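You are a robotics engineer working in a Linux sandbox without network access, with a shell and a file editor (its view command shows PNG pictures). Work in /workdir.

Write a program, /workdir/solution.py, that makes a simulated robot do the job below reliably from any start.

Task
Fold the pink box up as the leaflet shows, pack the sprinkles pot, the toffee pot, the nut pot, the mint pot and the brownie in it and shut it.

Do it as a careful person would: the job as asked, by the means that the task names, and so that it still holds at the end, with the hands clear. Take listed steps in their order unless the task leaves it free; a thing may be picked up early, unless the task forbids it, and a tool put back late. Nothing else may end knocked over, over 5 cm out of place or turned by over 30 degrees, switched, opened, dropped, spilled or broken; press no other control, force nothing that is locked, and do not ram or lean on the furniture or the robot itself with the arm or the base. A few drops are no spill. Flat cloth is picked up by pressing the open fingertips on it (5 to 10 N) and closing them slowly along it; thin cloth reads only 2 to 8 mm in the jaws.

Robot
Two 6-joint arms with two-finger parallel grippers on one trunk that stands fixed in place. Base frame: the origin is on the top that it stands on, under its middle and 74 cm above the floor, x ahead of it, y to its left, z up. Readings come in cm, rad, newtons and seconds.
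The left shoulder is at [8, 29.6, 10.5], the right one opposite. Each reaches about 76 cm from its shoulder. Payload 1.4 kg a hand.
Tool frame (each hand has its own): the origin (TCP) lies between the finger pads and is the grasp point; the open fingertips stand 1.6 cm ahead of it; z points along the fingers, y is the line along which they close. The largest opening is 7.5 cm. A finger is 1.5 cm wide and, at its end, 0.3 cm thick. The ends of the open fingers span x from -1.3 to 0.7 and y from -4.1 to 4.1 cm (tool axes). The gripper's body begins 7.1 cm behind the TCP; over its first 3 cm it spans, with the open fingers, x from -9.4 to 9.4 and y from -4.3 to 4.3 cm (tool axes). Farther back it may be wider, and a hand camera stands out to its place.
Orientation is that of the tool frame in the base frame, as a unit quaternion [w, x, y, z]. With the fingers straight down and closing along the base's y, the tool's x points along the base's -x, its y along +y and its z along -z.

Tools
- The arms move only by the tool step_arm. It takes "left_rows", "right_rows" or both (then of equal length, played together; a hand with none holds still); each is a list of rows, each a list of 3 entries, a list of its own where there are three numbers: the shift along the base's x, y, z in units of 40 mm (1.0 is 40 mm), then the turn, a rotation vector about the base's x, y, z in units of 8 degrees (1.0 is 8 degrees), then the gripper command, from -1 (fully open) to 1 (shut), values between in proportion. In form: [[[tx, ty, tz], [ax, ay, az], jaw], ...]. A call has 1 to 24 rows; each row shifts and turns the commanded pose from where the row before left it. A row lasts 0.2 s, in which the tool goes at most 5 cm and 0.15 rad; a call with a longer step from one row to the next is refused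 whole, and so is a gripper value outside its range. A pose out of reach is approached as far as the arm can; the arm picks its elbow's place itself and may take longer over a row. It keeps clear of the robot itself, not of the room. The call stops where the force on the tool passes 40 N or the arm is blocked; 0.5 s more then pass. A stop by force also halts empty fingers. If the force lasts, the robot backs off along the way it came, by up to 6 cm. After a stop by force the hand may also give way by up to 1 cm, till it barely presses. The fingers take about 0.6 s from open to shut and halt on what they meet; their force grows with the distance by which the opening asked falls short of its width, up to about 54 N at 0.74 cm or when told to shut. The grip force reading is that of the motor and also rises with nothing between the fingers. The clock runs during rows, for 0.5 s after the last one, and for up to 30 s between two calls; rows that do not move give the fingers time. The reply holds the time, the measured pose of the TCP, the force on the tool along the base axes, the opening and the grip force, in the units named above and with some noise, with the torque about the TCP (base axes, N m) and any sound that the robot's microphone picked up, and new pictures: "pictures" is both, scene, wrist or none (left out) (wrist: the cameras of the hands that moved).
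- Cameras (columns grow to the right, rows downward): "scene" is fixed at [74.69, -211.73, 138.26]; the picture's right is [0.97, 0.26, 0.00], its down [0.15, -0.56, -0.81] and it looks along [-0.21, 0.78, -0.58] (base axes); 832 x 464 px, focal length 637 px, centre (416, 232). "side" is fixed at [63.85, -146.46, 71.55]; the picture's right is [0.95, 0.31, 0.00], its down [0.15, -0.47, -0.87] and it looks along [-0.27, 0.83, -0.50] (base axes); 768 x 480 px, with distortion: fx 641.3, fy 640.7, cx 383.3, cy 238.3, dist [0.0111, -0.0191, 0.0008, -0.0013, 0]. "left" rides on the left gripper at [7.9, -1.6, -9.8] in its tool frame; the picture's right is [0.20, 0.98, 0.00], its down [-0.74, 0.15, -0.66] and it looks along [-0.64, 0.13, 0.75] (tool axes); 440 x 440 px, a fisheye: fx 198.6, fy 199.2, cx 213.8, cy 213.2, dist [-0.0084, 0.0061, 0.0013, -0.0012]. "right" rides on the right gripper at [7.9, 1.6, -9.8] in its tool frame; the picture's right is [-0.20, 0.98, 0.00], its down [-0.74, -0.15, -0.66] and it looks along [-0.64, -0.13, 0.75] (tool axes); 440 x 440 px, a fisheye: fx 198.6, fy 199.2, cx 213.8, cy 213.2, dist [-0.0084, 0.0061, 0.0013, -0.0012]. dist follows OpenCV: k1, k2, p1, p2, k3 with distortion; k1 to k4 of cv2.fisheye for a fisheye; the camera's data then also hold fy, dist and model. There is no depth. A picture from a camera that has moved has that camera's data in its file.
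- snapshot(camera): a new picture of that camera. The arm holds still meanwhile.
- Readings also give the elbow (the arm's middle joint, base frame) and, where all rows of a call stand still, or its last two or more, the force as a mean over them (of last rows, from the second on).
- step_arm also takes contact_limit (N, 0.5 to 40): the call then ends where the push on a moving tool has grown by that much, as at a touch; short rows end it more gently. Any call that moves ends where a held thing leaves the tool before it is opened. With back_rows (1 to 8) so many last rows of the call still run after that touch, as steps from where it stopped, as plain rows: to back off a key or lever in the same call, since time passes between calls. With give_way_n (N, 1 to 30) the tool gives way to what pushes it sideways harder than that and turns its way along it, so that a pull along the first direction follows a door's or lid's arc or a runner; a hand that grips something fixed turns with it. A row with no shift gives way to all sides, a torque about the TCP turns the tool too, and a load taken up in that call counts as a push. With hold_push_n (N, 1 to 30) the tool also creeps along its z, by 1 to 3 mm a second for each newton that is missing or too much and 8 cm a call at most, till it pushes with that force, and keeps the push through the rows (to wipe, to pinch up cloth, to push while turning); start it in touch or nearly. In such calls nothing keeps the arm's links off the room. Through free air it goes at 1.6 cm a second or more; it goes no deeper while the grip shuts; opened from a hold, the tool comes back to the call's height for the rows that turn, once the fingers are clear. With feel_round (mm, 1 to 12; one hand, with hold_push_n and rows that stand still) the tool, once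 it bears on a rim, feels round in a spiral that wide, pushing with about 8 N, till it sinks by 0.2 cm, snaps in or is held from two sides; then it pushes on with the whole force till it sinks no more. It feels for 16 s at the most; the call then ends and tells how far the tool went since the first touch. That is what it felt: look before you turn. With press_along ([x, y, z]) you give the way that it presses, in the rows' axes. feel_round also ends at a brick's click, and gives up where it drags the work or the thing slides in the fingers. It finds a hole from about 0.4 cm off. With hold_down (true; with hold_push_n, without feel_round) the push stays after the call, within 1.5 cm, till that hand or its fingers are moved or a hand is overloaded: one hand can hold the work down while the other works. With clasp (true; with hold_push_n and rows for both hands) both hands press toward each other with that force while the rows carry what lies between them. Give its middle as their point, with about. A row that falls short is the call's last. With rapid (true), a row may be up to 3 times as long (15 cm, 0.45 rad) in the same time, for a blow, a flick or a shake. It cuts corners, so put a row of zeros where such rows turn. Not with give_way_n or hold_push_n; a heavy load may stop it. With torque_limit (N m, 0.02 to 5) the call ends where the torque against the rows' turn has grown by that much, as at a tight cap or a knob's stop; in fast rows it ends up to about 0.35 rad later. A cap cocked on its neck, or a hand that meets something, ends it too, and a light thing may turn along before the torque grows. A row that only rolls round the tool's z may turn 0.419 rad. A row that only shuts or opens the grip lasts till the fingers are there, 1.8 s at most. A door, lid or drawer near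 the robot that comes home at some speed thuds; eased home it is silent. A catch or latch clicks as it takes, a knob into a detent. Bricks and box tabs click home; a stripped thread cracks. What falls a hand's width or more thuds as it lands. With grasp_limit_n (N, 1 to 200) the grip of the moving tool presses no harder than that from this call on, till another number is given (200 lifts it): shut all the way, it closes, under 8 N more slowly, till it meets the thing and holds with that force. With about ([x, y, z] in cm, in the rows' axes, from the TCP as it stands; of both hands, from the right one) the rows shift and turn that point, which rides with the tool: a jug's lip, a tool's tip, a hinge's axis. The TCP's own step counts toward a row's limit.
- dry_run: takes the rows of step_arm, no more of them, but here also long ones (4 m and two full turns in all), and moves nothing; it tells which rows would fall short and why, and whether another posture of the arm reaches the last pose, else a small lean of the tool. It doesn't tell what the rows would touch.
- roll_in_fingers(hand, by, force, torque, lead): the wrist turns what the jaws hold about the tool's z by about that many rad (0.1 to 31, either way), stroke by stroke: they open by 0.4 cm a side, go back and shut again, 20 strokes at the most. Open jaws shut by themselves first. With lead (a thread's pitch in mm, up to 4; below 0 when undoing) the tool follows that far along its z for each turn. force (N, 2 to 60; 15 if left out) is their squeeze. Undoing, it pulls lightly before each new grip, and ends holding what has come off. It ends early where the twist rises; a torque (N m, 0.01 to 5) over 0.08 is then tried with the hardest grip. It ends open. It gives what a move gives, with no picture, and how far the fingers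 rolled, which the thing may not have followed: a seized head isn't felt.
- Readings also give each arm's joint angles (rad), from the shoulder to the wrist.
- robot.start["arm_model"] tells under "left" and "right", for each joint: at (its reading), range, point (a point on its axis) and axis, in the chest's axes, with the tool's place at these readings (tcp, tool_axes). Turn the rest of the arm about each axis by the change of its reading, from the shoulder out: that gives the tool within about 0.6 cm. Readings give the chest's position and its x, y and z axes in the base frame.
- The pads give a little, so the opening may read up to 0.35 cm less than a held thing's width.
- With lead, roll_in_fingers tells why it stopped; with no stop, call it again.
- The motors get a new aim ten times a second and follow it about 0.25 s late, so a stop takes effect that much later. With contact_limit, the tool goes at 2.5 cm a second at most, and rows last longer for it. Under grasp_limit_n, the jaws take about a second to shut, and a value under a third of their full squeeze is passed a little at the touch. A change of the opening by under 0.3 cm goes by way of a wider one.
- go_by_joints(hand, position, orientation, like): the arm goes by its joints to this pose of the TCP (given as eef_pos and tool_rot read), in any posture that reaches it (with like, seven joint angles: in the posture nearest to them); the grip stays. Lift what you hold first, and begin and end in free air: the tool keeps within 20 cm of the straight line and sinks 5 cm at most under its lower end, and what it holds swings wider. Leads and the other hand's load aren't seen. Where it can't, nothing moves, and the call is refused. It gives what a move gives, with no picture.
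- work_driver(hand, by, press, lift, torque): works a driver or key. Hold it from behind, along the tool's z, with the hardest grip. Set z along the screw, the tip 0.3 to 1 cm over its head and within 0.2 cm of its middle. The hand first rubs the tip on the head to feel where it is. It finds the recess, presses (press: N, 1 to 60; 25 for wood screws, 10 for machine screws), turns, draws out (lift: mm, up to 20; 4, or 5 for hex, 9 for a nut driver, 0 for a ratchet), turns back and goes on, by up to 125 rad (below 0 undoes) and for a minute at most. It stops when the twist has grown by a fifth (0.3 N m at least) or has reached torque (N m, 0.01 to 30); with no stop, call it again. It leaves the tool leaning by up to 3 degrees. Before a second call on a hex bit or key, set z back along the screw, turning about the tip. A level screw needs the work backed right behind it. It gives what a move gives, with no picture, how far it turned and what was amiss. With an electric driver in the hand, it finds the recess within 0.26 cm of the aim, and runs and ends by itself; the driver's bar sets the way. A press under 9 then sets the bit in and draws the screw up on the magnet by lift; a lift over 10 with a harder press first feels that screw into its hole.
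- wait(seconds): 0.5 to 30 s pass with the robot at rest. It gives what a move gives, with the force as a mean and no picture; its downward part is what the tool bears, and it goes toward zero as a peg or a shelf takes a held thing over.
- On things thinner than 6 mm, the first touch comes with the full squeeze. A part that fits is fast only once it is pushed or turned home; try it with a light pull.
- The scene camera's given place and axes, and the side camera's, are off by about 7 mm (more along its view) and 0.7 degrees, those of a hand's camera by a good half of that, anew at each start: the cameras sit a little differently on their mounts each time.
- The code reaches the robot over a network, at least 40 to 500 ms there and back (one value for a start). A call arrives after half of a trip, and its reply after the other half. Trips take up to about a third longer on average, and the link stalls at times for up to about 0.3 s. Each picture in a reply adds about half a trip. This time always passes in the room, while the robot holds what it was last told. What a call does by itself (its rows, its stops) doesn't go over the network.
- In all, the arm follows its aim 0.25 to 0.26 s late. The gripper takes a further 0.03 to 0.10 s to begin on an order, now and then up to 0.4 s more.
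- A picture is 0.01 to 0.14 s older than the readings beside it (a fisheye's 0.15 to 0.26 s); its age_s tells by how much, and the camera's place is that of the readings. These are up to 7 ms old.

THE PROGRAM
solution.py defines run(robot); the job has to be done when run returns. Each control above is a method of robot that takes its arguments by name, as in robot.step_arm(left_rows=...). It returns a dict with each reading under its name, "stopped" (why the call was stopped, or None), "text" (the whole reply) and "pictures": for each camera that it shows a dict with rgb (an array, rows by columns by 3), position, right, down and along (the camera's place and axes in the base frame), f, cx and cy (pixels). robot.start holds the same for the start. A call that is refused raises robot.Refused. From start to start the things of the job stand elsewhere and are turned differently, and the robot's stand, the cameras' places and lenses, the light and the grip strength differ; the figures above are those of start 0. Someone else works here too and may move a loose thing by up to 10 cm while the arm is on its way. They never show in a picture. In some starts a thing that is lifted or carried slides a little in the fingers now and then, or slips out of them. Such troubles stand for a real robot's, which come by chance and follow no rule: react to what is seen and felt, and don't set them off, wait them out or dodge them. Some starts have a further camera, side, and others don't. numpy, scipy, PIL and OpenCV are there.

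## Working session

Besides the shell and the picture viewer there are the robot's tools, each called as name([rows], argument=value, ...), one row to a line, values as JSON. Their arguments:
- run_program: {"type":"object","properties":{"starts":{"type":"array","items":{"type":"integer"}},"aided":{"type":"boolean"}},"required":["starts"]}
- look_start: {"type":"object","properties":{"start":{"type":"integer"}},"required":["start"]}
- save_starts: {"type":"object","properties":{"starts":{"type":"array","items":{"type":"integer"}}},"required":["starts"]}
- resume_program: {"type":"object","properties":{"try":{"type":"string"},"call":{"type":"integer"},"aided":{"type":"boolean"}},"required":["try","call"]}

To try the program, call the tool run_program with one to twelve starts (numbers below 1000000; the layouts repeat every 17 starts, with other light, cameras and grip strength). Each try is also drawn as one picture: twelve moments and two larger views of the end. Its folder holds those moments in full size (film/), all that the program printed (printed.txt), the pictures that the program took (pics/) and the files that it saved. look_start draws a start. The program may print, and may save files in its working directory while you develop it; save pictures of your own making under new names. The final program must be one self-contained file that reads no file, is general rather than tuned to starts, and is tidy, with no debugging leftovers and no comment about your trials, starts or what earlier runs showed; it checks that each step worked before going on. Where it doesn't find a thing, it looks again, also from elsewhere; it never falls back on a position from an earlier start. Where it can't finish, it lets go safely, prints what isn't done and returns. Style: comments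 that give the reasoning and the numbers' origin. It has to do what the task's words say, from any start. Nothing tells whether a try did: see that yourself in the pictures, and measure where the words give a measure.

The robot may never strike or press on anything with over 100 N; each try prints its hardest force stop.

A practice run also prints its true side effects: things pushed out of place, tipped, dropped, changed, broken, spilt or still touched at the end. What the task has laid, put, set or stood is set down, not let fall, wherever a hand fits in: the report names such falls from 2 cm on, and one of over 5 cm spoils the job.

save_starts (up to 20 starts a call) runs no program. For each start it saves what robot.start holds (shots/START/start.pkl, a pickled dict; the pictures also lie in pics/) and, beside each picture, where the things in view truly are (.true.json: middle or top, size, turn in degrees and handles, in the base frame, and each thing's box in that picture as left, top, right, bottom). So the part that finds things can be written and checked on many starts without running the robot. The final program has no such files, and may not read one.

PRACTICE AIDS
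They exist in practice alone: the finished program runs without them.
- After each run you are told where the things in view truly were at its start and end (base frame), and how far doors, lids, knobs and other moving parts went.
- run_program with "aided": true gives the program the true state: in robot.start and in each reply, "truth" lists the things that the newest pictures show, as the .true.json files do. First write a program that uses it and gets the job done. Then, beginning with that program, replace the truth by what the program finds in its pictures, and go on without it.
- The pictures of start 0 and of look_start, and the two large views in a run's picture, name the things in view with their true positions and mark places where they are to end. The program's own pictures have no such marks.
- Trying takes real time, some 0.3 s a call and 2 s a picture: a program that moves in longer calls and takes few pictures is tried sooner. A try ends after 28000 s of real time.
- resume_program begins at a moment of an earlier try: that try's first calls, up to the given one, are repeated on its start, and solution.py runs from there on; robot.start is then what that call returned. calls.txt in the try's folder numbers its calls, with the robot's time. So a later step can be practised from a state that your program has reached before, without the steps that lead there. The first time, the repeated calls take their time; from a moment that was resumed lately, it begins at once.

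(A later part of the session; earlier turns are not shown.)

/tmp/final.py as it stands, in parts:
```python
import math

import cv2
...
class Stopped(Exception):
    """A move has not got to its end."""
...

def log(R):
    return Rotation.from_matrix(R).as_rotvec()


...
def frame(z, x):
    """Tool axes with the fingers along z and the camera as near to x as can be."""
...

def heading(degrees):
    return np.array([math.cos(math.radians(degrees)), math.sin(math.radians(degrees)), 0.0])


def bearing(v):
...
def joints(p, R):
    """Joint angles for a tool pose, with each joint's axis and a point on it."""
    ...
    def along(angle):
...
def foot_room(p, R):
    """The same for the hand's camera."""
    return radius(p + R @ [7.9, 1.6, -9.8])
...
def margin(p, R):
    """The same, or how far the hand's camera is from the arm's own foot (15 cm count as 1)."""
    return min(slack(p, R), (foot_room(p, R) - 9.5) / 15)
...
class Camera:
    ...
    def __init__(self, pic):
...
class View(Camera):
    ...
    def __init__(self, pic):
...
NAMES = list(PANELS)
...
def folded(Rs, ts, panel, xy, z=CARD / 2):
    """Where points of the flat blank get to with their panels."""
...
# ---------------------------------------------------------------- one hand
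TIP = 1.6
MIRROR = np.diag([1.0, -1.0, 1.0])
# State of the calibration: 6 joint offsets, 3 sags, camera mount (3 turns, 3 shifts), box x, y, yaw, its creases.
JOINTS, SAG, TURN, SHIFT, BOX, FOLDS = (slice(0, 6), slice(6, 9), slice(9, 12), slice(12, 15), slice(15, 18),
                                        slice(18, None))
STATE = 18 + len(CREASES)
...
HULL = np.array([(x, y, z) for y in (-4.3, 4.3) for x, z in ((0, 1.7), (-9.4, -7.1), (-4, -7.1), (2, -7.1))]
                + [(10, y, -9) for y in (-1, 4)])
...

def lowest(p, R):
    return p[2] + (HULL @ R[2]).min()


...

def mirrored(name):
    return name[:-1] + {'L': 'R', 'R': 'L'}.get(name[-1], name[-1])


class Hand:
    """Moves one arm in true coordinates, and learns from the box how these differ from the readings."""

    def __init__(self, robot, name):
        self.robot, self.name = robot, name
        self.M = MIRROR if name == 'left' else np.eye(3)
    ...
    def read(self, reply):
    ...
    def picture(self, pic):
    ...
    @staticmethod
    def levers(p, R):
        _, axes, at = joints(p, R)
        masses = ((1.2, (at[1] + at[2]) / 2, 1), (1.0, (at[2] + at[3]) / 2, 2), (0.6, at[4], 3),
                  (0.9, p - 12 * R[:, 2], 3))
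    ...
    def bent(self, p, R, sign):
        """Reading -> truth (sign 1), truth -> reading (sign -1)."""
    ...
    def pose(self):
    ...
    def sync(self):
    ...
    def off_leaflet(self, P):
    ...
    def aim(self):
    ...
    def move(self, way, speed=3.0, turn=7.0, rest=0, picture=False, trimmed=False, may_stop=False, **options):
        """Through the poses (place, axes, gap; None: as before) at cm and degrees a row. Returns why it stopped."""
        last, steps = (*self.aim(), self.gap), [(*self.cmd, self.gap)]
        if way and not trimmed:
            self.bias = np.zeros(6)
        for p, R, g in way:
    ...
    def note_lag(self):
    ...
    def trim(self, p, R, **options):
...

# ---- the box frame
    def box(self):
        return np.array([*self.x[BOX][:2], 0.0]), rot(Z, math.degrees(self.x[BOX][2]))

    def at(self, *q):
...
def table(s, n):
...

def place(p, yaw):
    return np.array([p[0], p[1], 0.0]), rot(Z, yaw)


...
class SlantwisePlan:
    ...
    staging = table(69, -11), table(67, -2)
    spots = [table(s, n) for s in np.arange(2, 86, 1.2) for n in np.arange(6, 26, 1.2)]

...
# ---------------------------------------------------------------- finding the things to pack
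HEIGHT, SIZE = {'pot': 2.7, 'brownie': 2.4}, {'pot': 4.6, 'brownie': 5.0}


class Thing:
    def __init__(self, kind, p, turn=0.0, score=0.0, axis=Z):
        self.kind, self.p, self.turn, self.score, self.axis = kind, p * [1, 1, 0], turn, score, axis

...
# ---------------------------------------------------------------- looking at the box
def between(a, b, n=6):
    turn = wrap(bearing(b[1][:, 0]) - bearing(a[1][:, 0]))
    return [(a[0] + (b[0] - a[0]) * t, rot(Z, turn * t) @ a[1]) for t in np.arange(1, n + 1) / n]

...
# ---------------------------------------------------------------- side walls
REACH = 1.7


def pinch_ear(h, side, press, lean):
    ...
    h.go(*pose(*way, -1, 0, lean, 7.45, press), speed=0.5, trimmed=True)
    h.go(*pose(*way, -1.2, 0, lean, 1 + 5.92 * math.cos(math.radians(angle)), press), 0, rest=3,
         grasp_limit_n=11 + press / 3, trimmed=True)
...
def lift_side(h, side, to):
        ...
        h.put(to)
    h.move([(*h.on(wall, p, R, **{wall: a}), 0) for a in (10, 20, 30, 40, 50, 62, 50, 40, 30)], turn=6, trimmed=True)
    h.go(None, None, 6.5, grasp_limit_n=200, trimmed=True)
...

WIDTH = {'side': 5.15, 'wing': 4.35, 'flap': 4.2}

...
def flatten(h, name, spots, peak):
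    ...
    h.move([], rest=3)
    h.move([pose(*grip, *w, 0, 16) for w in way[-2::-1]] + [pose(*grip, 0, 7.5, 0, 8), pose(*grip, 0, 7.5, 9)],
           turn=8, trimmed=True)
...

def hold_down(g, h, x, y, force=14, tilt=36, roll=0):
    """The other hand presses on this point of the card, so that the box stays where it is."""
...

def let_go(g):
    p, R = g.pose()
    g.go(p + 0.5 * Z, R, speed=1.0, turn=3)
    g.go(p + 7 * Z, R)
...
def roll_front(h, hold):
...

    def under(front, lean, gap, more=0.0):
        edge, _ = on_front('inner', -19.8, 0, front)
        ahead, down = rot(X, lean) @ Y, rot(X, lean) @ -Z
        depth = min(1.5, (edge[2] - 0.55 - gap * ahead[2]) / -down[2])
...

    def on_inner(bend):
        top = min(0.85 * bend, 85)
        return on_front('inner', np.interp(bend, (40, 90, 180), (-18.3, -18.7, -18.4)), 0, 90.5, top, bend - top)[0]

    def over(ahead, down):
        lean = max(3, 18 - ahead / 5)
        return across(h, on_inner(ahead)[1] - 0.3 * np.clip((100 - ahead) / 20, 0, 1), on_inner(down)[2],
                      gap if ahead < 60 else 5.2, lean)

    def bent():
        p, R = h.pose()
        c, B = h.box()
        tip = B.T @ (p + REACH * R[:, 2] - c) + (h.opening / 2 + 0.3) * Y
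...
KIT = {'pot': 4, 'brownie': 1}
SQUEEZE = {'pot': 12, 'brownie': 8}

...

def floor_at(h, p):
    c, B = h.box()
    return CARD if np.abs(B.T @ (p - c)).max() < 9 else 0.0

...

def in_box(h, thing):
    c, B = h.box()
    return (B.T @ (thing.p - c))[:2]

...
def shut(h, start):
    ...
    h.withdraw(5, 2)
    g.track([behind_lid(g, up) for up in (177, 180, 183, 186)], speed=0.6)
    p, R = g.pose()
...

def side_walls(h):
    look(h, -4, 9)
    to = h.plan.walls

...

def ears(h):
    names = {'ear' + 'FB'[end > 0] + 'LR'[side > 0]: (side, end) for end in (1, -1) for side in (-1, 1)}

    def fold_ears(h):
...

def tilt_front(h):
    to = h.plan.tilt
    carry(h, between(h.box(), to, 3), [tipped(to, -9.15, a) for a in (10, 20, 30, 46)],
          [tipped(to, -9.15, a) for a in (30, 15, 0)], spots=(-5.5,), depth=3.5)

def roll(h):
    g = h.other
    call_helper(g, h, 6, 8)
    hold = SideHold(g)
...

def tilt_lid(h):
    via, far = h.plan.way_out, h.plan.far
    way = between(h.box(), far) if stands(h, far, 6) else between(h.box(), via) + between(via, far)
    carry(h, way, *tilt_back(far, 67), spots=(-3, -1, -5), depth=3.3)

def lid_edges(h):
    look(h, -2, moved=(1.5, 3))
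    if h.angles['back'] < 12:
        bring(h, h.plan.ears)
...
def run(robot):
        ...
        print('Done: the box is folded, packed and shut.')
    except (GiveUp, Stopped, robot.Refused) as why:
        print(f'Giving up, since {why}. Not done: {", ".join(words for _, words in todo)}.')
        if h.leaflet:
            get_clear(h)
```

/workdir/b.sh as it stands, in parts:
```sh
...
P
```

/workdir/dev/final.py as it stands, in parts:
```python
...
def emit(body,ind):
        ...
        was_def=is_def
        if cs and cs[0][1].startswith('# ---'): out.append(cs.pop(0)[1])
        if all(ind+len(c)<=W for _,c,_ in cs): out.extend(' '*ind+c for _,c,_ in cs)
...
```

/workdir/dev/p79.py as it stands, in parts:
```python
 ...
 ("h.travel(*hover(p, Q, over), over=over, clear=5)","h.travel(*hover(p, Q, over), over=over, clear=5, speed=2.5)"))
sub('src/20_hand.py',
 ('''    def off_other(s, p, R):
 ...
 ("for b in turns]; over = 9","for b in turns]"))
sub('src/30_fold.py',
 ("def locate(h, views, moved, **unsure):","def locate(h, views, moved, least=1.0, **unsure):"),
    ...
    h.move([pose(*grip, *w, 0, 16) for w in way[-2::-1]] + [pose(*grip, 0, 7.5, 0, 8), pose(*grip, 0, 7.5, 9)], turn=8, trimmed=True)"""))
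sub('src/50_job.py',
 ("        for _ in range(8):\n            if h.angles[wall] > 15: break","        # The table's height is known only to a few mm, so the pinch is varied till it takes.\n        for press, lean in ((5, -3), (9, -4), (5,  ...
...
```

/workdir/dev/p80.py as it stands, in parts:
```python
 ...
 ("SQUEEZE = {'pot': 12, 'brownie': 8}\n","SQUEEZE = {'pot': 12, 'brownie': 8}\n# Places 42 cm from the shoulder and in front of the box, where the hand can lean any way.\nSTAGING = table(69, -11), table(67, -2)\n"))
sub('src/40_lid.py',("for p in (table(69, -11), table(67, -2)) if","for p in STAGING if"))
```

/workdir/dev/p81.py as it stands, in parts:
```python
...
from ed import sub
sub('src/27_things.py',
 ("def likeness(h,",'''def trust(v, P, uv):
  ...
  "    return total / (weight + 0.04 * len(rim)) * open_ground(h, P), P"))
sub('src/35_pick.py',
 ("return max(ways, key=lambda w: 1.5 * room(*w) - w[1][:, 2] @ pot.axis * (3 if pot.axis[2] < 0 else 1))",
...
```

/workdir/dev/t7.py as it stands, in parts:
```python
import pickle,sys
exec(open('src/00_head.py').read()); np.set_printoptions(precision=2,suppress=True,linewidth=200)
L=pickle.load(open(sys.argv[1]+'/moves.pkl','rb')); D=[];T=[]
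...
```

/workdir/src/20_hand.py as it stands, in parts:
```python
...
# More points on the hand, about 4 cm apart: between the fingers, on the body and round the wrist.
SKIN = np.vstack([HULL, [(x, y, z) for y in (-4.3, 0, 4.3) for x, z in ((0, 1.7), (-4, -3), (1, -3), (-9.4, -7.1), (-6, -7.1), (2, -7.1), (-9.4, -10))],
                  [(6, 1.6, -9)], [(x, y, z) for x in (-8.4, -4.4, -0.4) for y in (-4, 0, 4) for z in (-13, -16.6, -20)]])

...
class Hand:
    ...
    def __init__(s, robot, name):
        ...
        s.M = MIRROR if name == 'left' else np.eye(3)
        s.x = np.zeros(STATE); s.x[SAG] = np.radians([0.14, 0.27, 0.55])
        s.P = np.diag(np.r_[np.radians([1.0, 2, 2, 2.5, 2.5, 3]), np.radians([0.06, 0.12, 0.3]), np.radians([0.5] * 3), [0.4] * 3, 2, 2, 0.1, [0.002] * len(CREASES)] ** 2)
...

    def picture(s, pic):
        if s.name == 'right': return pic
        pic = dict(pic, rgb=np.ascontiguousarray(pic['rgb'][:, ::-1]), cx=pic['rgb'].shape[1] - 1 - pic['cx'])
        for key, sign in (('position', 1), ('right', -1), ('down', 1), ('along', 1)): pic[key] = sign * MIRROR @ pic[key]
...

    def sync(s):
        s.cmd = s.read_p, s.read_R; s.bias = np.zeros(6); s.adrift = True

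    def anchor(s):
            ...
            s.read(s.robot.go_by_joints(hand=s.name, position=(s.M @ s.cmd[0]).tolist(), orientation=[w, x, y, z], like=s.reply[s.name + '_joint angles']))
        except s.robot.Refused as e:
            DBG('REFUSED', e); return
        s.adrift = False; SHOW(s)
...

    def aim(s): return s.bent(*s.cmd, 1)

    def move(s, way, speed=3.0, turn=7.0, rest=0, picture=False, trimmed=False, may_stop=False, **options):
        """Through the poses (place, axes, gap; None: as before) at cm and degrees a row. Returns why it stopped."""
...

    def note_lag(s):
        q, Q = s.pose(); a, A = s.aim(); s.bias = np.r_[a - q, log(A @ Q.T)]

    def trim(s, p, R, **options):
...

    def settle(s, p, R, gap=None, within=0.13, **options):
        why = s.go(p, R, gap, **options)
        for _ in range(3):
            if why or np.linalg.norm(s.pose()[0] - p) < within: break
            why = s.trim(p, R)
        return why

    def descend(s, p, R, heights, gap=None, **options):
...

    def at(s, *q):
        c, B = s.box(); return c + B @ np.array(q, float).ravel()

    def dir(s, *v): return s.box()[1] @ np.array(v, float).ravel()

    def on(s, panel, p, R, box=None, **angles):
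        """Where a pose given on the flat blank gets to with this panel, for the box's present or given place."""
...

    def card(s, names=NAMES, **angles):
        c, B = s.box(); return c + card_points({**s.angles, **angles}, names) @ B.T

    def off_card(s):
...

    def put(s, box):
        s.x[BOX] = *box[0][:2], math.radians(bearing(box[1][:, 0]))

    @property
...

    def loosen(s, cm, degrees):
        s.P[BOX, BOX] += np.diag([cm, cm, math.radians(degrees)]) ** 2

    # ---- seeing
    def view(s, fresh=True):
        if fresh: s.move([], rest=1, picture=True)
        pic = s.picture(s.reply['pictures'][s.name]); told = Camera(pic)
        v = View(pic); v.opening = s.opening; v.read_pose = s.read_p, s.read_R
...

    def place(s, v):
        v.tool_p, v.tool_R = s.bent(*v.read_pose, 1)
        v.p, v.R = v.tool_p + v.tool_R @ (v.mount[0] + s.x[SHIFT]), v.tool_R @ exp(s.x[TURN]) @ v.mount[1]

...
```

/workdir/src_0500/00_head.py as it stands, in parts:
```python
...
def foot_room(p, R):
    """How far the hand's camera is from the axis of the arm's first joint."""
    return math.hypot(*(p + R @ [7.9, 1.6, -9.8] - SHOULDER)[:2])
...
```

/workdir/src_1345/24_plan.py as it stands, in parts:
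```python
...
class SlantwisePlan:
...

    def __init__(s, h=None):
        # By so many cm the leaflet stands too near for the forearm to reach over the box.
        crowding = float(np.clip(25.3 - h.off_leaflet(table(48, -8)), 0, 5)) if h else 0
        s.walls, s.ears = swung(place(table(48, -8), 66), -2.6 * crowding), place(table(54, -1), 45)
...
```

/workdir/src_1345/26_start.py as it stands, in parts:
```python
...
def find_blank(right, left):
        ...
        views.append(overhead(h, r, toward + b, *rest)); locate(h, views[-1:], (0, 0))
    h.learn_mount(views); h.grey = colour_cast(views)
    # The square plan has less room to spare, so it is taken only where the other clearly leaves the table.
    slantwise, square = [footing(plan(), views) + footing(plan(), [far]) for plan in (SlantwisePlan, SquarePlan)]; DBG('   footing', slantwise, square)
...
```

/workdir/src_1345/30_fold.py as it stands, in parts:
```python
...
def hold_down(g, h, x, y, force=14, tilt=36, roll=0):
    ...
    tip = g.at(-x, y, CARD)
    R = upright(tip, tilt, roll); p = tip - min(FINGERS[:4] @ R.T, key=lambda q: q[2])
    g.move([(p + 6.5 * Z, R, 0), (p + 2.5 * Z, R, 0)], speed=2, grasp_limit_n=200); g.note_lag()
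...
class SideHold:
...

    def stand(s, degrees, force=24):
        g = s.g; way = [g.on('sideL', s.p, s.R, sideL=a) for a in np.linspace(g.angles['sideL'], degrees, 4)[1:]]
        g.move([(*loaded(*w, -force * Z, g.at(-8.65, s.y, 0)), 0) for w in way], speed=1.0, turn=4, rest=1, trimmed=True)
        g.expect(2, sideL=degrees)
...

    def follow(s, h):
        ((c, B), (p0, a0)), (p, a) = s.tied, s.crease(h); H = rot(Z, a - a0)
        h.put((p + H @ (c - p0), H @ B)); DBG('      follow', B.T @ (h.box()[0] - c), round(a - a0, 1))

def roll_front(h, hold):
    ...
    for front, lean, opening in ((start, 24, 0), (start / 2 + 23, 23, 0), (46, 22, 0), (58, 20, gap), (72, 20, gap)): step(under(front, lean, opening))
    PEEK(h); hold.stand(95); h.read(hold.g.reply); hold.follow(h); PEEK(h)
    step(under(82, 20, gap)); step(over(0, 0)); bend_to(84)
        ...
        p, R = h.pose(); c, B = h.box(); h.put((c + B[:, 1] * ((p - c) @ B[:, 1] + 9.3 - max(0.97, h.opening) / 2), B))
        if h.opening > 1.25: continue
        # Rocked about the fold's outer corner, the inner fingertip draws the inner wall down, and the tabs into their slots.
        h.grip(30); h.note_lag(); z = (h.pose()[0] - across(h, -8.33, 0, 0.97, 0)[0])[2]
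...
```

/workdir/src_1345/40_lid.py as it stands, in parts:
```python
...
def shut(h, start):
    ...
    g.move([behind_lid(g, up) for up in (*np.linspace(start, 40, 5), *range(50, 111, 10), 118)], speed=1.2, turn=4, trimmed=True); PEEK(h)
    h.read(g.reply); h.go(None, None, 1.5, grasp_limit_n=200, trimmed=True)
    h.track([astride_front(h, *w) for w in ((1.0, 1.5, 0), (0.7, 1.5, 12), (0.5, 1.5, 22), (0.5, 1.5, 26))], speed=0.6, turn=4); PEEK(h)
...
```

```bash
cd /workdir; cp -r src src_1420; python3 - <<'P'
import sys; sys.path.insert(0,'dev')
from ed import sub
sub('dev/final.py',("if cs and cs[0][1].startswith('# ---'): out.append(cs.pop(0)[1])","if cs and cs[0][1].startswith('# ---'): out.append(' '*ind+cs.pop(0)[1])"))
sub('src/00_head.py',
("import math\n",'''"""Folds the pink box, packs the four pots and the brownie in it and shuts it.

The box is a pizza box. The leaflet's order is: side walls, ears, front wall (rolled over the ears till its two tabs
click into the base), back wall, the lid's flap and wings, lid. Four facts shape the program:

- The arms' readings are off by millimetres and degrees. So each arm is calibrated on the blank, whose outline is known.
- Card springs back: a crease that was bent to a degrees rests at about 0.55 a - 4. So each is bent far past square.
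- The wrists turn little. So the box is slid to where each fold can be reached, and the things are set aside first.
- The card is light and slides. So after each fold a model of the box is laid on the hand camera's pictures. It tells
  where the box is and how each crease rests, and a fold that fell short is repeated.

Lengths are in cm, forces in N, and angles in degrees, except those of the joints. A pose is a place p and tool axes R.
h is the hand that does most of the work, and g the other one.
"""
import math
'''),
('''    """The same for the hand's camera."""''','''    """How far the hand's camera is from the axis of the arm's first joint."""'''),
('''    """The same, or how far the hand's camera is from the arm's own foot (15 cm count as 1)."""''','''    """The joints' slack or, if less, how far the hand's camera is from the arm's own foot (15 cm count as 1)."""'''),
('''def heading(degrees):
''','''def heading(degrees):
    """The level direction with this bearing."""
'''),
('''def log(R):
''','''def log(R):
    """Rotation vector of a rotation matrix."""
'''))
sub('src/20_hand.py',
("TIP = 1.6\n","# The fingertips stand so far ahead of the TCP.\nTIP = 1.6\n"),
("""SKIN = np.vstack([HULL, [(x, y, z) for y in (-4.3, 0, 4.3) for x, z in ((0, 1.7), (-4, -3), (1, -3), (-9.4, -7.1), (-6, -7.1), (2, -7.1), (-9.4, -10))],
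                  [(6, 1.6, -9)], [(x, y, z)""","""PROFILE = (0, 1.7), (-4, -3), (1, -3), (-9.4, -7.1), (-6, -7.1), (2, -7.1), (-9.4, -10)
SKIN = np.vstack([HULL, [(x, y, z) for y in (-4.3, 0, 4.3) for x, z in PROFILE], [(6, 1.6, -9)],
                  [(x, y, z)"""),
("""def lowest(p, R):
""",'''def lowest(p, R):
    """The height of the hand's lowest point."""
'''),
("""def mirrored(name):
""",'''def mirrored(name):
    """This panel's name in the other hand's world."""
'''),
('''    """Moves one arm in true coordinates, and learns from the box how these differ from the readings."""''',
'''    """Moves one arm in true coordinates, and learns from the box how these differ from the readings.

    x is the state of the calibration and P its covariance, as in a Kalman filter. cmd is the pose last asked of the
    robot, and bias is how much is added to an aim to make up for the joints' friction."""'''),
("""        s.x = np.zeros(STATE); s.x[SAG]""","""        # A joint sags by so many degrees for each N m of the arm's weight. The spreads are the robot's stated errors.
        s.x = np.zeros(STATE); s.x[SAG]"""),
("""    def picture(s, pic):
""",'''    def picture(s, pic):
        """This picture as it would be in this hand's world."""
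'''),
("""    def levers(p, R):
""",'''    def levers(p, R):
        """The joints' axes and places, and the torques that the links' weights (kg) put on the three level ones."""
'''),
("""    def sync(s):
""",'''    def sync(s):
        """After a stop, the robot aims at about where it is."""
'''),
("""        except s.robot.Refused as e:
            DBG('REFUSED', e); return""","""        except s.robot.Refused:
            TRACE(); return"""),
("""    def aim(s): return""",'''    def aim(s):
        """The true pose that the last command stands for."""
        return'''),
('''Returns why it stopped."""
        last, steps''','''Returns why it stopped.

        rest: rows that stand still at the end. trimmed: keep the bias. Unless may_stop, a stop raises Stopped."""
        last, steps'''),
("""    def note_lag(s):
""",'''    def note_lag(s):
        """Let the next trimmed moves ask for as much more as the arm now falls short."""
'''),
("""    def settle(s, p, R, gap=None, within=0.13, **options):
        why = s.go(p, R, gap, **options)
        for _ in range(3):
            if why or np.linalg.norm(s.pose()[0] - p) < within: break
            why = s.trim(p, R)
        return why
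""",'''    def settle(s, p, R, within=0.13, **options):
        """Go to this pose, and trim till the hand is there."""
        s.go(p, R, **options)
        for _ in range(3):
            if np.linalg.norm(s.pose()[0] - p) < within: break
            s.trim(p, R)
'''),
("""    # ---- the box frame
    def box(s): return""",'''    # ---- the box frame
    def box(s):
        """The box's place and axes."""
        return'''),
("""    def at(s, *q):
""",'''    def at(s, *q):
        """Where this point of the box frame is."""
'''),
("""    def dir(s, *v): return""",'''    def dir(s, *v):
        """The same for a direction."""
        return'''),
("""    def card(s, names=NAMES, **angles):
""",'''    def card(s, names=NAMES, **angles):
        """Points all over these panels."""
'''),
("""    def put(s, box):
""",'''    def put(s, box):
        """The box has got to this place."""
'''),
("""    def loosen(s, cm, degrees):
""",'''    def loosen(s, cm, degrees):
        """The box may have moved by about so much."""
'''),
("""    def view(s, fresh=True):
""",'''    def view(s, fresh=True):
        """The hand camera's picture. It lags by up to 0.26 s, so the hand stands still for a row first."""
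'''),
("""    def place(s, v):
""",'''    def place(s, v):
        """Set this view's camera where the calibration now puts it."""
'''))
sub('src/24_plan.py',
("""def place(p, yaw):
""",'''def place(p, yaw):
    """A place of the box: the middle of its base, and its axes."""
'''),
("""    def __init__(s, h=None):
        super().__init__()
""","""    def __init__(s, h=None):
        super().__init__(h)
"""),
("""    spots = [table(s, n)""","""    # Places that are tried for setting a thing aside.
    spots = [table(s, n)"""))
sub('src/26_start.py',("""    h.learn_mount(views); h.grey = colour_cast(views)
""","""    h.learn_mount(views); h.grey = colour_cast(views)
""")) if 'h.learn_mount(views); h.grey' in open('src/26_start.py').read() else None
sub('src/27_things.py',
("HEIGHT, SIZE = {","# A pot's size is its lid's diameter, and the brownie's is its side.\nHEIGHT, SIZE = {"),
("""class Thing:
""",'''class Thing:
    """A pot or the brownie: its place on the table, its turn, how well it showed, and the direction of its top."""
'''))
sub('src/30_fold.py',
("""def between(a, b, n=6):
""",'''def between(a, b, n=6):
    """Even steps from one place of the box to another."""
'''),
("REACH = 1.7\n","# The fingertips begin to bear so far ahead of the TCP.\nREACH = 1.7\n"),
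("WIDTH = {'side'","# From a panel's crease to its free edge.\nWIDTH = {'side'"),
("""    h.go(*pose(*way, -1.2, 0, lean, 1 + 5.92""","""    # The ear is 5.92 cm long. A light squeeze makes its end stick on the pad, and leaves the other finger where it is.
    h.go(*pose(*way, -1.2, 0, lean, 1 + 5.92"""),
("""    h.move([(*h.on(wall, p, R, **{wall: a}), 0) for a in (10,""","""    # From 62 degrees the wall springs back to about 26, where a finger fits under its edge.
    h.move([(*h.on(wall, p, R, **{wall: a}), 0) for a in (10,"""),
("""    h.move([pose(*grip, *w, 0, 16) for w in way[-2::-1]]""","""    # A panel that is let back slowly rests about 5 degrees steeper than one that snaps back.
    h.move([pose(*grip, *w, 0, 16) for w in way[-2::-1]]"""),
("def hold_down(g, h, x, y, force=14, tilt=36, roll=0):","def hold_down(g, h, x, y, force=14):"),
("    R = upright(tip, tilt, roll); p = tip - min(","    # At 36 degrees the fingers' backs, which taper by 33, still clear the card.\n    R = upright(tip, 36); p = tip - min("),
("""def let_go(g):
""",'''def let_go(g):
    """Ease off first, or the soft arm would drag the card along."""
'''),
("""    def stand(s, degrees, force=24):
""",'''    def stand(s, degrees, force=24):
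        """Hold the wall at this angle."""
'''),
("""    def follow(s, h):
""",'''    def follow(s, h):
        """Move the first hand's model of the box by as much as the held wall has moved since they were tied."""
'''),
("""    def under(front, lean, gap, more=0.0):
""",'''    def under(front, lean, gap, more=0.0):
        """The leading finger's back under the free edge of the flat front panels, which stand at this angle."""
'''),
("""    def on_inner(bend):
""",'''    def on_inner(bend):
        """Where the fingertip bears on the inner wall. Of the fold's two creases, the outer one gives first."""
'''),
("""    def over(ahead, down):
""",'''    def over(ahead, down):
        """The fingertip as far ahead as for the one bend, and as far down as for the other."""
'''),
("""    def bent():
""",'''    def bent():
        """How far the fingertip has got round the fold."""
'''),
("""    PEEK(h); hold.stand(95);""","""    # The held side goes upright only now: earlier its ear would lock the front wall under it.
    PEEK(h); hold.stand(95);"""),
("""        if h.opening > 1.25: continue
""","""        # Two walls and an ear are 0.97 cm thick.
        if h.opening > 1.25: continue
"""))
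sub('src/35_pick.py',
("SQUEEZE = {","# Enough to carry a thing, and too little to dent a tub or to crush the cake.\nSQUEEZE = {"),
("""def floor_at(h, p):
""",'''def floor_at(h, p):
    """The height of what a thing stands on here: the box's base or the table."""
'''))
sub('src/40_lid.py',
("""def in_box(h, thing):
""",'''def in_box(h, thing):
    """A thing's place in the box frame."""
'''),
("""    h.read(g.reply); h.go(None, None, 1.5,""","""    # The flap would land on the front wall's top. The jaws rise and lean out, so that it slides in along the inner finger.
    h.read(g.reply); h.go(None, None, 1.5,"""),
("""    g.track([behind_lid(g, up) for up in (177,""","""    # A lid that is not pushed fully home springs open again.
    g.track([behind_lid(g, up) for up in (177,"""))
sub('src/50_job.py',
("""def side_walls(h):
""",'''def side_walls(h):
    """No finger gets under flat card. So an ear is pinched up, the wall is lifted by that ear, and only then folded."""
'''),
("""def ears(h):
""",'''def ears(h):
    """Fold the four ears in, while the other hand holds the lid down."""
'''),
("""def tilt_front(h):
""",'''def tilt_front(h):
    """Tip the tray forward on the table: that bends the front wall's crease, and a finger then fits under its edge."""
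'''),
("""def roll(h):
""",'''def roll(h):
    """Both hands roll the front wall over the ears and seat its tabs."""
'''),
("""def tilt_lid(h):
""",'''def tilt_lid(h):
    """Tip the tray backward on the table: that bends the back wall's crease, and the lid then stands off the table."""
'''),
("""def lid_edges(h):
""",'''def lid_edges(h):
    """Crease the back wall, and fold the flap and the wings so that they rest about square and go into the tray."""
'''),
("""    except (GiveUp, Stopped, robot.Refused) as why:
        print(f'Giving up, since {why}. Not done: {", ".join(words for _, words in todo)}.'); TRACE()
        if h.leaflet: get_clear(h)""","""    except (GiveUp, Stopped, robot.Refused) as why:
        print(f'Giving up, since {why}. Not done: {", ".join(words for _, words in todo)}.'); TRACE()
        try:
            if h.leaflet: get_clear(h)
        except (Stopped, robot.Refused) as stop:
            print(f'The hands have let go, but cannot draw back: {stop}')"""))
P
grep -n "crowding" src/24_plan.py; python3 - <<'P'
import subprocess; subprocess.run('python3 dev/final.py /tmp/final.py',shell=True,cwd='/workdir')
import sys; sys.path.insert(0,'/tmp'); import final as S, numpy as np
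class H:
    leaflet=S.SquarePlan.leaflet; off_leaflet=S.Hand.off_leaflet
print(H().off_leaflet(S.table(48,-8)))
P
```

```text
38:        crowding = float(np.clip(25.3 - h.off_leaflet(table(48, -8)), 0, 5)) if h else 0
39:        s.walls, s.ears = swung(place(table(48, -8), 66), -2.6 * crowding), place(table(54, -1), 45)
40:        s.tilt, s.front = place(table(52, -2 - crowding), 37), place(table(33, 0), 43)
41:        s.way_out, s.far = place(table(68, -8), 45), place(table(78, -11 - 0.9 * crowding), 48)
unused []
2658 lines, longest 120
29.623001410241095
```

```bash
cd /workdir; sh b.sh dev/full.py; (python3 dev/mock.py 1 > m1.txt 2>&1 &) ; python3 dev/mock.py 4 > m4.txt 2>&1; sleep 3; grep -vE '^plan|room|===' m1.txt m4.txt | cut -c1-170; python3 dev/final.py
```

```text
m1.txt:   spots 154
m1.txt:   !! mast [ 7.  8.  7.  7.  6.  6.  6.  7.  9. 10. 10. 11. 11. 11. 11. 11. 11. 11. 11. 12. 12. 13. 14. 15. 15. 16. 17. 18. 18. 19. 19. 19.] [-9.4 -4.3 -7.1] [ 1.1
m1.txt:   !! low -3.03 pinch_ear:1327
m1.txt:   !! margin -0.02 row 12 of 13 carry:1427 [-1.25  0.78  1.11  1.55  1.36  0.21] [ 0.38  0.29  0.19  0.09 -0.02] [ 21.05 -61.56   6.16]
m1.txt:Traceback (most recent call last):
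m1.txt:  File "/workdir/dev/mock.py", line 57, in <module>
m1.txt:    with contextlib.redirect_stdout(f): solution.run(Mock(int(sys.argv[1]),list(map(float,sys.argv[2:])) or None))
m1.txt:                                        ~~~~~~~~~~~~^^^^^^^^^^^^^^^^^^^^^^^^^^^^^^^^^^^^^^^^^^^^^^^^^^^^^^^^^^^^^^
m1.txt:  File "/workdir/solution.py", line 2273, in run
m1.txt:    try: job(robot)
m1.txt:         ~~~^^^^^^^
m1.txt:  File "/workdir/solution.py", line 2277, in job
m1.txt:    RUN(Counted(robot))
m1.txt:    ~~~^^^^^^^^^^^^^^^^
m1.txt:  File "/workdir/solution.py", line 2143, in run
m1.txt:    if not any(attempt(h, todo[0][0]) for _ in range(3)): raise GiveUp('the arm is stopped again and again')
m1.txt:           ~~~^^^^^^^^^^^^^^^^^^^^^^^^^^^^^^^^^^^^^^^^^^
m1.txt:  File "/workdir/solution.py", line 2143, in <genexpr>
m1.txt:    if not any(attempt(h, todo[0][0]) for _ in range(3)): raise GiveUp('the arm is stopped again and again')
m1.txt:               ~~~~~~~^^^^^^^^^^^^^^^
m1.txt:  File "/workdir/solution.py", line 2007, in attempt
m1.txt:    step(h, *more, **options)
m1.txt:    ~~~~^^^^^^^^^^^^^^^^^^^^^
m1.txt:  File "/workdir/solution.py", line 2092, in front_wall
m1.txt:    if not attempt(h, roll): raise GiveUp('the front wall cannot be rolled over')
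m1.txt:           ~~~~~~~^^^^^^^^^
m1.txt:  File "/workdir/solution.py", line 2007, in attempt
m1.txt:    step(h, *more, **options)
m1.txt:    ~~~~^^^^^^^^^^^^^^^^^^^^^
m1.txt:  File "/workdir/solution.py", line 2084, in roll
m1.txt:    if not seat_tabs(h): raise Stopped('the tabs do not click home')
m1.txt:           ~~~~~~~~~^^^
m1.txt:  File "/workdir/dev/mock.py", line 54, in <lambda>
m1.txt:    solution.seat_tabs=lambda h:solution.seat_tabs0(h) or True
m1.txt:                                ~~~~~~~~~~~~~~~~~~~^^^
m1.txt:  File "/workdir/solution.py", line 1622, in seat_tabs
m1.txt:    h.settle(*across(h, y, 6.2, 0, 0), within=0.1, speed=1.5); h.go(*across(h, y, 5.3, 0, 0), speed=0.5, trimmed=True)
m1.txt:    ~~~~~~~~^^^^^^^^^^^^^^^^^^^^^^^^^^^^^^^^^^^^^^^^^^^^^^^^^
m1.txt:TypeError: Hand.settle() got multiple values for argument 'within'
m4.txt:   spots 82
m4.txt:   !! low -2.86 pinch_ear:1327
m4.txt:   !! margin -0.02 row 12 of 13 carry:1427 [-0.78  0.78  1.11  1.55  1.36  0.21] [ 0.38  0.29  0.19  0.09 -0.02] [ 33.74 -51.28   6.16]
m4.txt:Traceback (most recent call last):
m4.txt:  File "/workdir/dev/mock.py", line 57, in <module>
m4.txt:    with contextlib.redirect_stdout(f): solution.run(Mock(int(sys.argv[1]),list(map(float,sys.argv[2:])) or None))
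m4.txt:                                        ~~~~~~~~~~~~^^^^^^^^^^^^^^^^^^^^^^^^^^^^^^^^^^^^^^^^^^^^^^^^^^^^^^^^^^^^^^
m4.txt:  File "/workdir/solution.py", line 2273, in run
m4.txt:    try: job(robot)
m4.txt:         ~~~^^^^^^^
m4.txt:  File "/workdir/solution.py", line 2277, in job
m4.txt:    RUN(Counted(robot))
m4.txt:    ~~~^^^^^^^^^^^^^^^^
m4.txt:  File "/workdir/solution.py", line 2143, in run
m4.txt:    if not any(attempt(h, todo[0][0]) for _ in range(3)): raise GiveUp('the arm is stopped again and again')
m4.txt:           ~~~^^^^^^^^^^^^^^^^^^^^^^^^^^^^^^^^^^^^^^^^^^
m4.txt:  File "/workdir/solution.py", line 2143, in <genexpr>
m4.txt:    if not any(attempt(h, todo[0][0]) for _ in range(3)): raise GiveUp('the arm is stopped again and again')
m4.txt:               ~~~~~~~^^^^^^^^^^^^^^^
m4.txt:  File "/workdir/solution.py", line 2007, in attempt
m4.txt:    step(h, *more, **options)
m4.txt:    ~~~~^^^^^^^^^^^^^^^^^^^^^
m4.txt:  File "/workdir/solution.py", line 2092, in front_wall
m4.txt:    if not attempt(h, roll): raise GiveUp('the front wall cannot be rolled over')
m4.txt:           ~~~~~~~^^^^^^^^^
m4.txt:  File "/workdir/solution.py", line 2007, in attempt
m4.txt:    step(h, *more, **options)
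m4.txt:    ~~~~^^^^^^^^^^^^^^^^^^^^^
m4.txt:  File "/workdir/solution.py", line 2084, in roll
m4.txt:    if not seat_tabs(h): raise Stopped('the tabs do not click home')
m4.txt:           ~~~~~~~~~^^^
m4.txt:  File "/workdir/dev/mock.py", line 54, in <lambda>
m4.txt:    solution.seat_tabs=lambda h:solution.seat_tabs0(h) or True
m4.txt:                                ~~~~~~~~~~~~~~~~~~~^^^
m4.txt:  File "/workdir/solution.py", line 1622, in seat_tabs
m4.txt:    h.settle(*across(h, y, 6.2, 0, 0), within=0.1, speed=1.5); h.go(*across(h, y, 5.3, 0, 0), speed=0.5, trimmed=True)
m4.txt:    ~~~~~~~~^^^^^^^^^^^^^^^^^^^^^^^^^^^^^^^^^^^^^^^^^^^^^^^^^
m4.txt:TypeError: Hand.settle() got multiple values for argument 'within'
unused []
2658 lines, longest 120
```

```bash
cd /workdir; python3 - <<'P'
import sys; sys.path.insert(0,'dev')
from ed import sub
sub('src/20_hand.py',("def settle(s, p, R, within=0.13, **options):","def settle(s, p, R, gap=None, within=0.13, **options):"),
("""        s.go(p, R, **options)
        for _ in range(3):""","""        s.go(p, R, gap, **options)
        for _ in range(3):"""))
P
sh b.sh dev/full.py; (python3 dev/mock.py 1 > m1.txt 2>&1 &) ; python3 dev/mock.py 4 > m4.txt 2>&1; sleep 3; grep -vE '^plan|room|===' m1.txt m4.txt | cut -c1-150; python3 dev/final.py
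```

```text
m1.txt:   spots 154
m1.txt:   !! mast [ 7.  8.  7.  7.  6.  6.  6.  7.  9. 10. 10. 11. 11. 11. 11. 11. 11. 11. 11. 12. 12. 13. 14. 15. 15. 16. 17. 18. 18. 19. 19. 19.] [-
m1.txt:   !! low -3.03 pinch_ear:1327
m1.txt:   !! margin -0.02 row 12 of 13 carry:1427 [-1.25  0.78  1.11  1.55  1.36  0.21] [ 0.38  0.29  0.19  0.09 -0.02] [ 21.05 -61.56   6.16]
m1.txt:   !! other arm 2.7 row 2 of 3 right shut:1974 [32.32 32.54 14.56] [1.13 0.8  1.17 0.06 1.66 1.62]
m1.txt:   !! other arm 2.6 row 1 of 2 right shut:1974 [32.58 32.95 13.96] [1.13 0.84 1.09 0.13 1.65 1.62]
m1.txt:   !! other arm 2.6 row 0 of 2 right shut:1974 [32.7  33.12 13.63] [1.13 0.86 1.05 0.17 1.65 1.62]
m1.txt:   !! other arm 2.7 row 0 of 2 right shut:1974 [32.91 33.46 12.97] [1.13 0.9  0.97 0.24 1.65 1.63]
m1.txt:   !! other arm 2.8 row 0 of 2 right shut:1974 [33.09 33.74 12.27] [1.12 0.95 0.89 0.31 1.65 1.63]
m1.txt:Done: the box is folded, packed and shut.
m1.txt:mock done
m4.txt:   spots 82
m4.txt:   !! low -2.86 pinch_ear:1327
m4.txt:   !! margin -0.02 row 12 of 13 carry:1427 [-0.78  0.78  1.11  1.55  1.36  0.21] [ 0.38  0.29  0.19  0.09 -0.02] [ 33.74 -51.28   6.16]
m4.txt:   !! other arm 2.7 row 2 of 3 left shut:1974 [32.32 32.54 14.56] [1.13 0.8  1.17 0.06 1.66 1.62]
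m4.txt:   !! other arm 2.6 row 1 of 2 left shut:1974 [32.58 32.95 13.96] [1.13 0.84 1.09 0.13 1.65 1.62]
m4.txt:   !! other arm 2.6 row 0 of 2 left shut:1974 [32.7  33.12 13.63] [1.13 0.86 1.05 0.17 1.65 1.62]
m4.txt:   !! other arm 2.7 row 0 of 2 left shut:1974 [32.91 33.46 12.97] [1.13 0.9  0.97 0.24 1.65 1.63]
m4.txt:   !! other arm 2.8 row 0 of 2 left shut:1974 [33.09 33.74 12.27] [1.12 0.95 0.89 0.31 1.65 1.63]
m4.txt:Done: the box is folded, packed and shut.
m4.txt:mock done
unused []
2658 lines, longest 120
```

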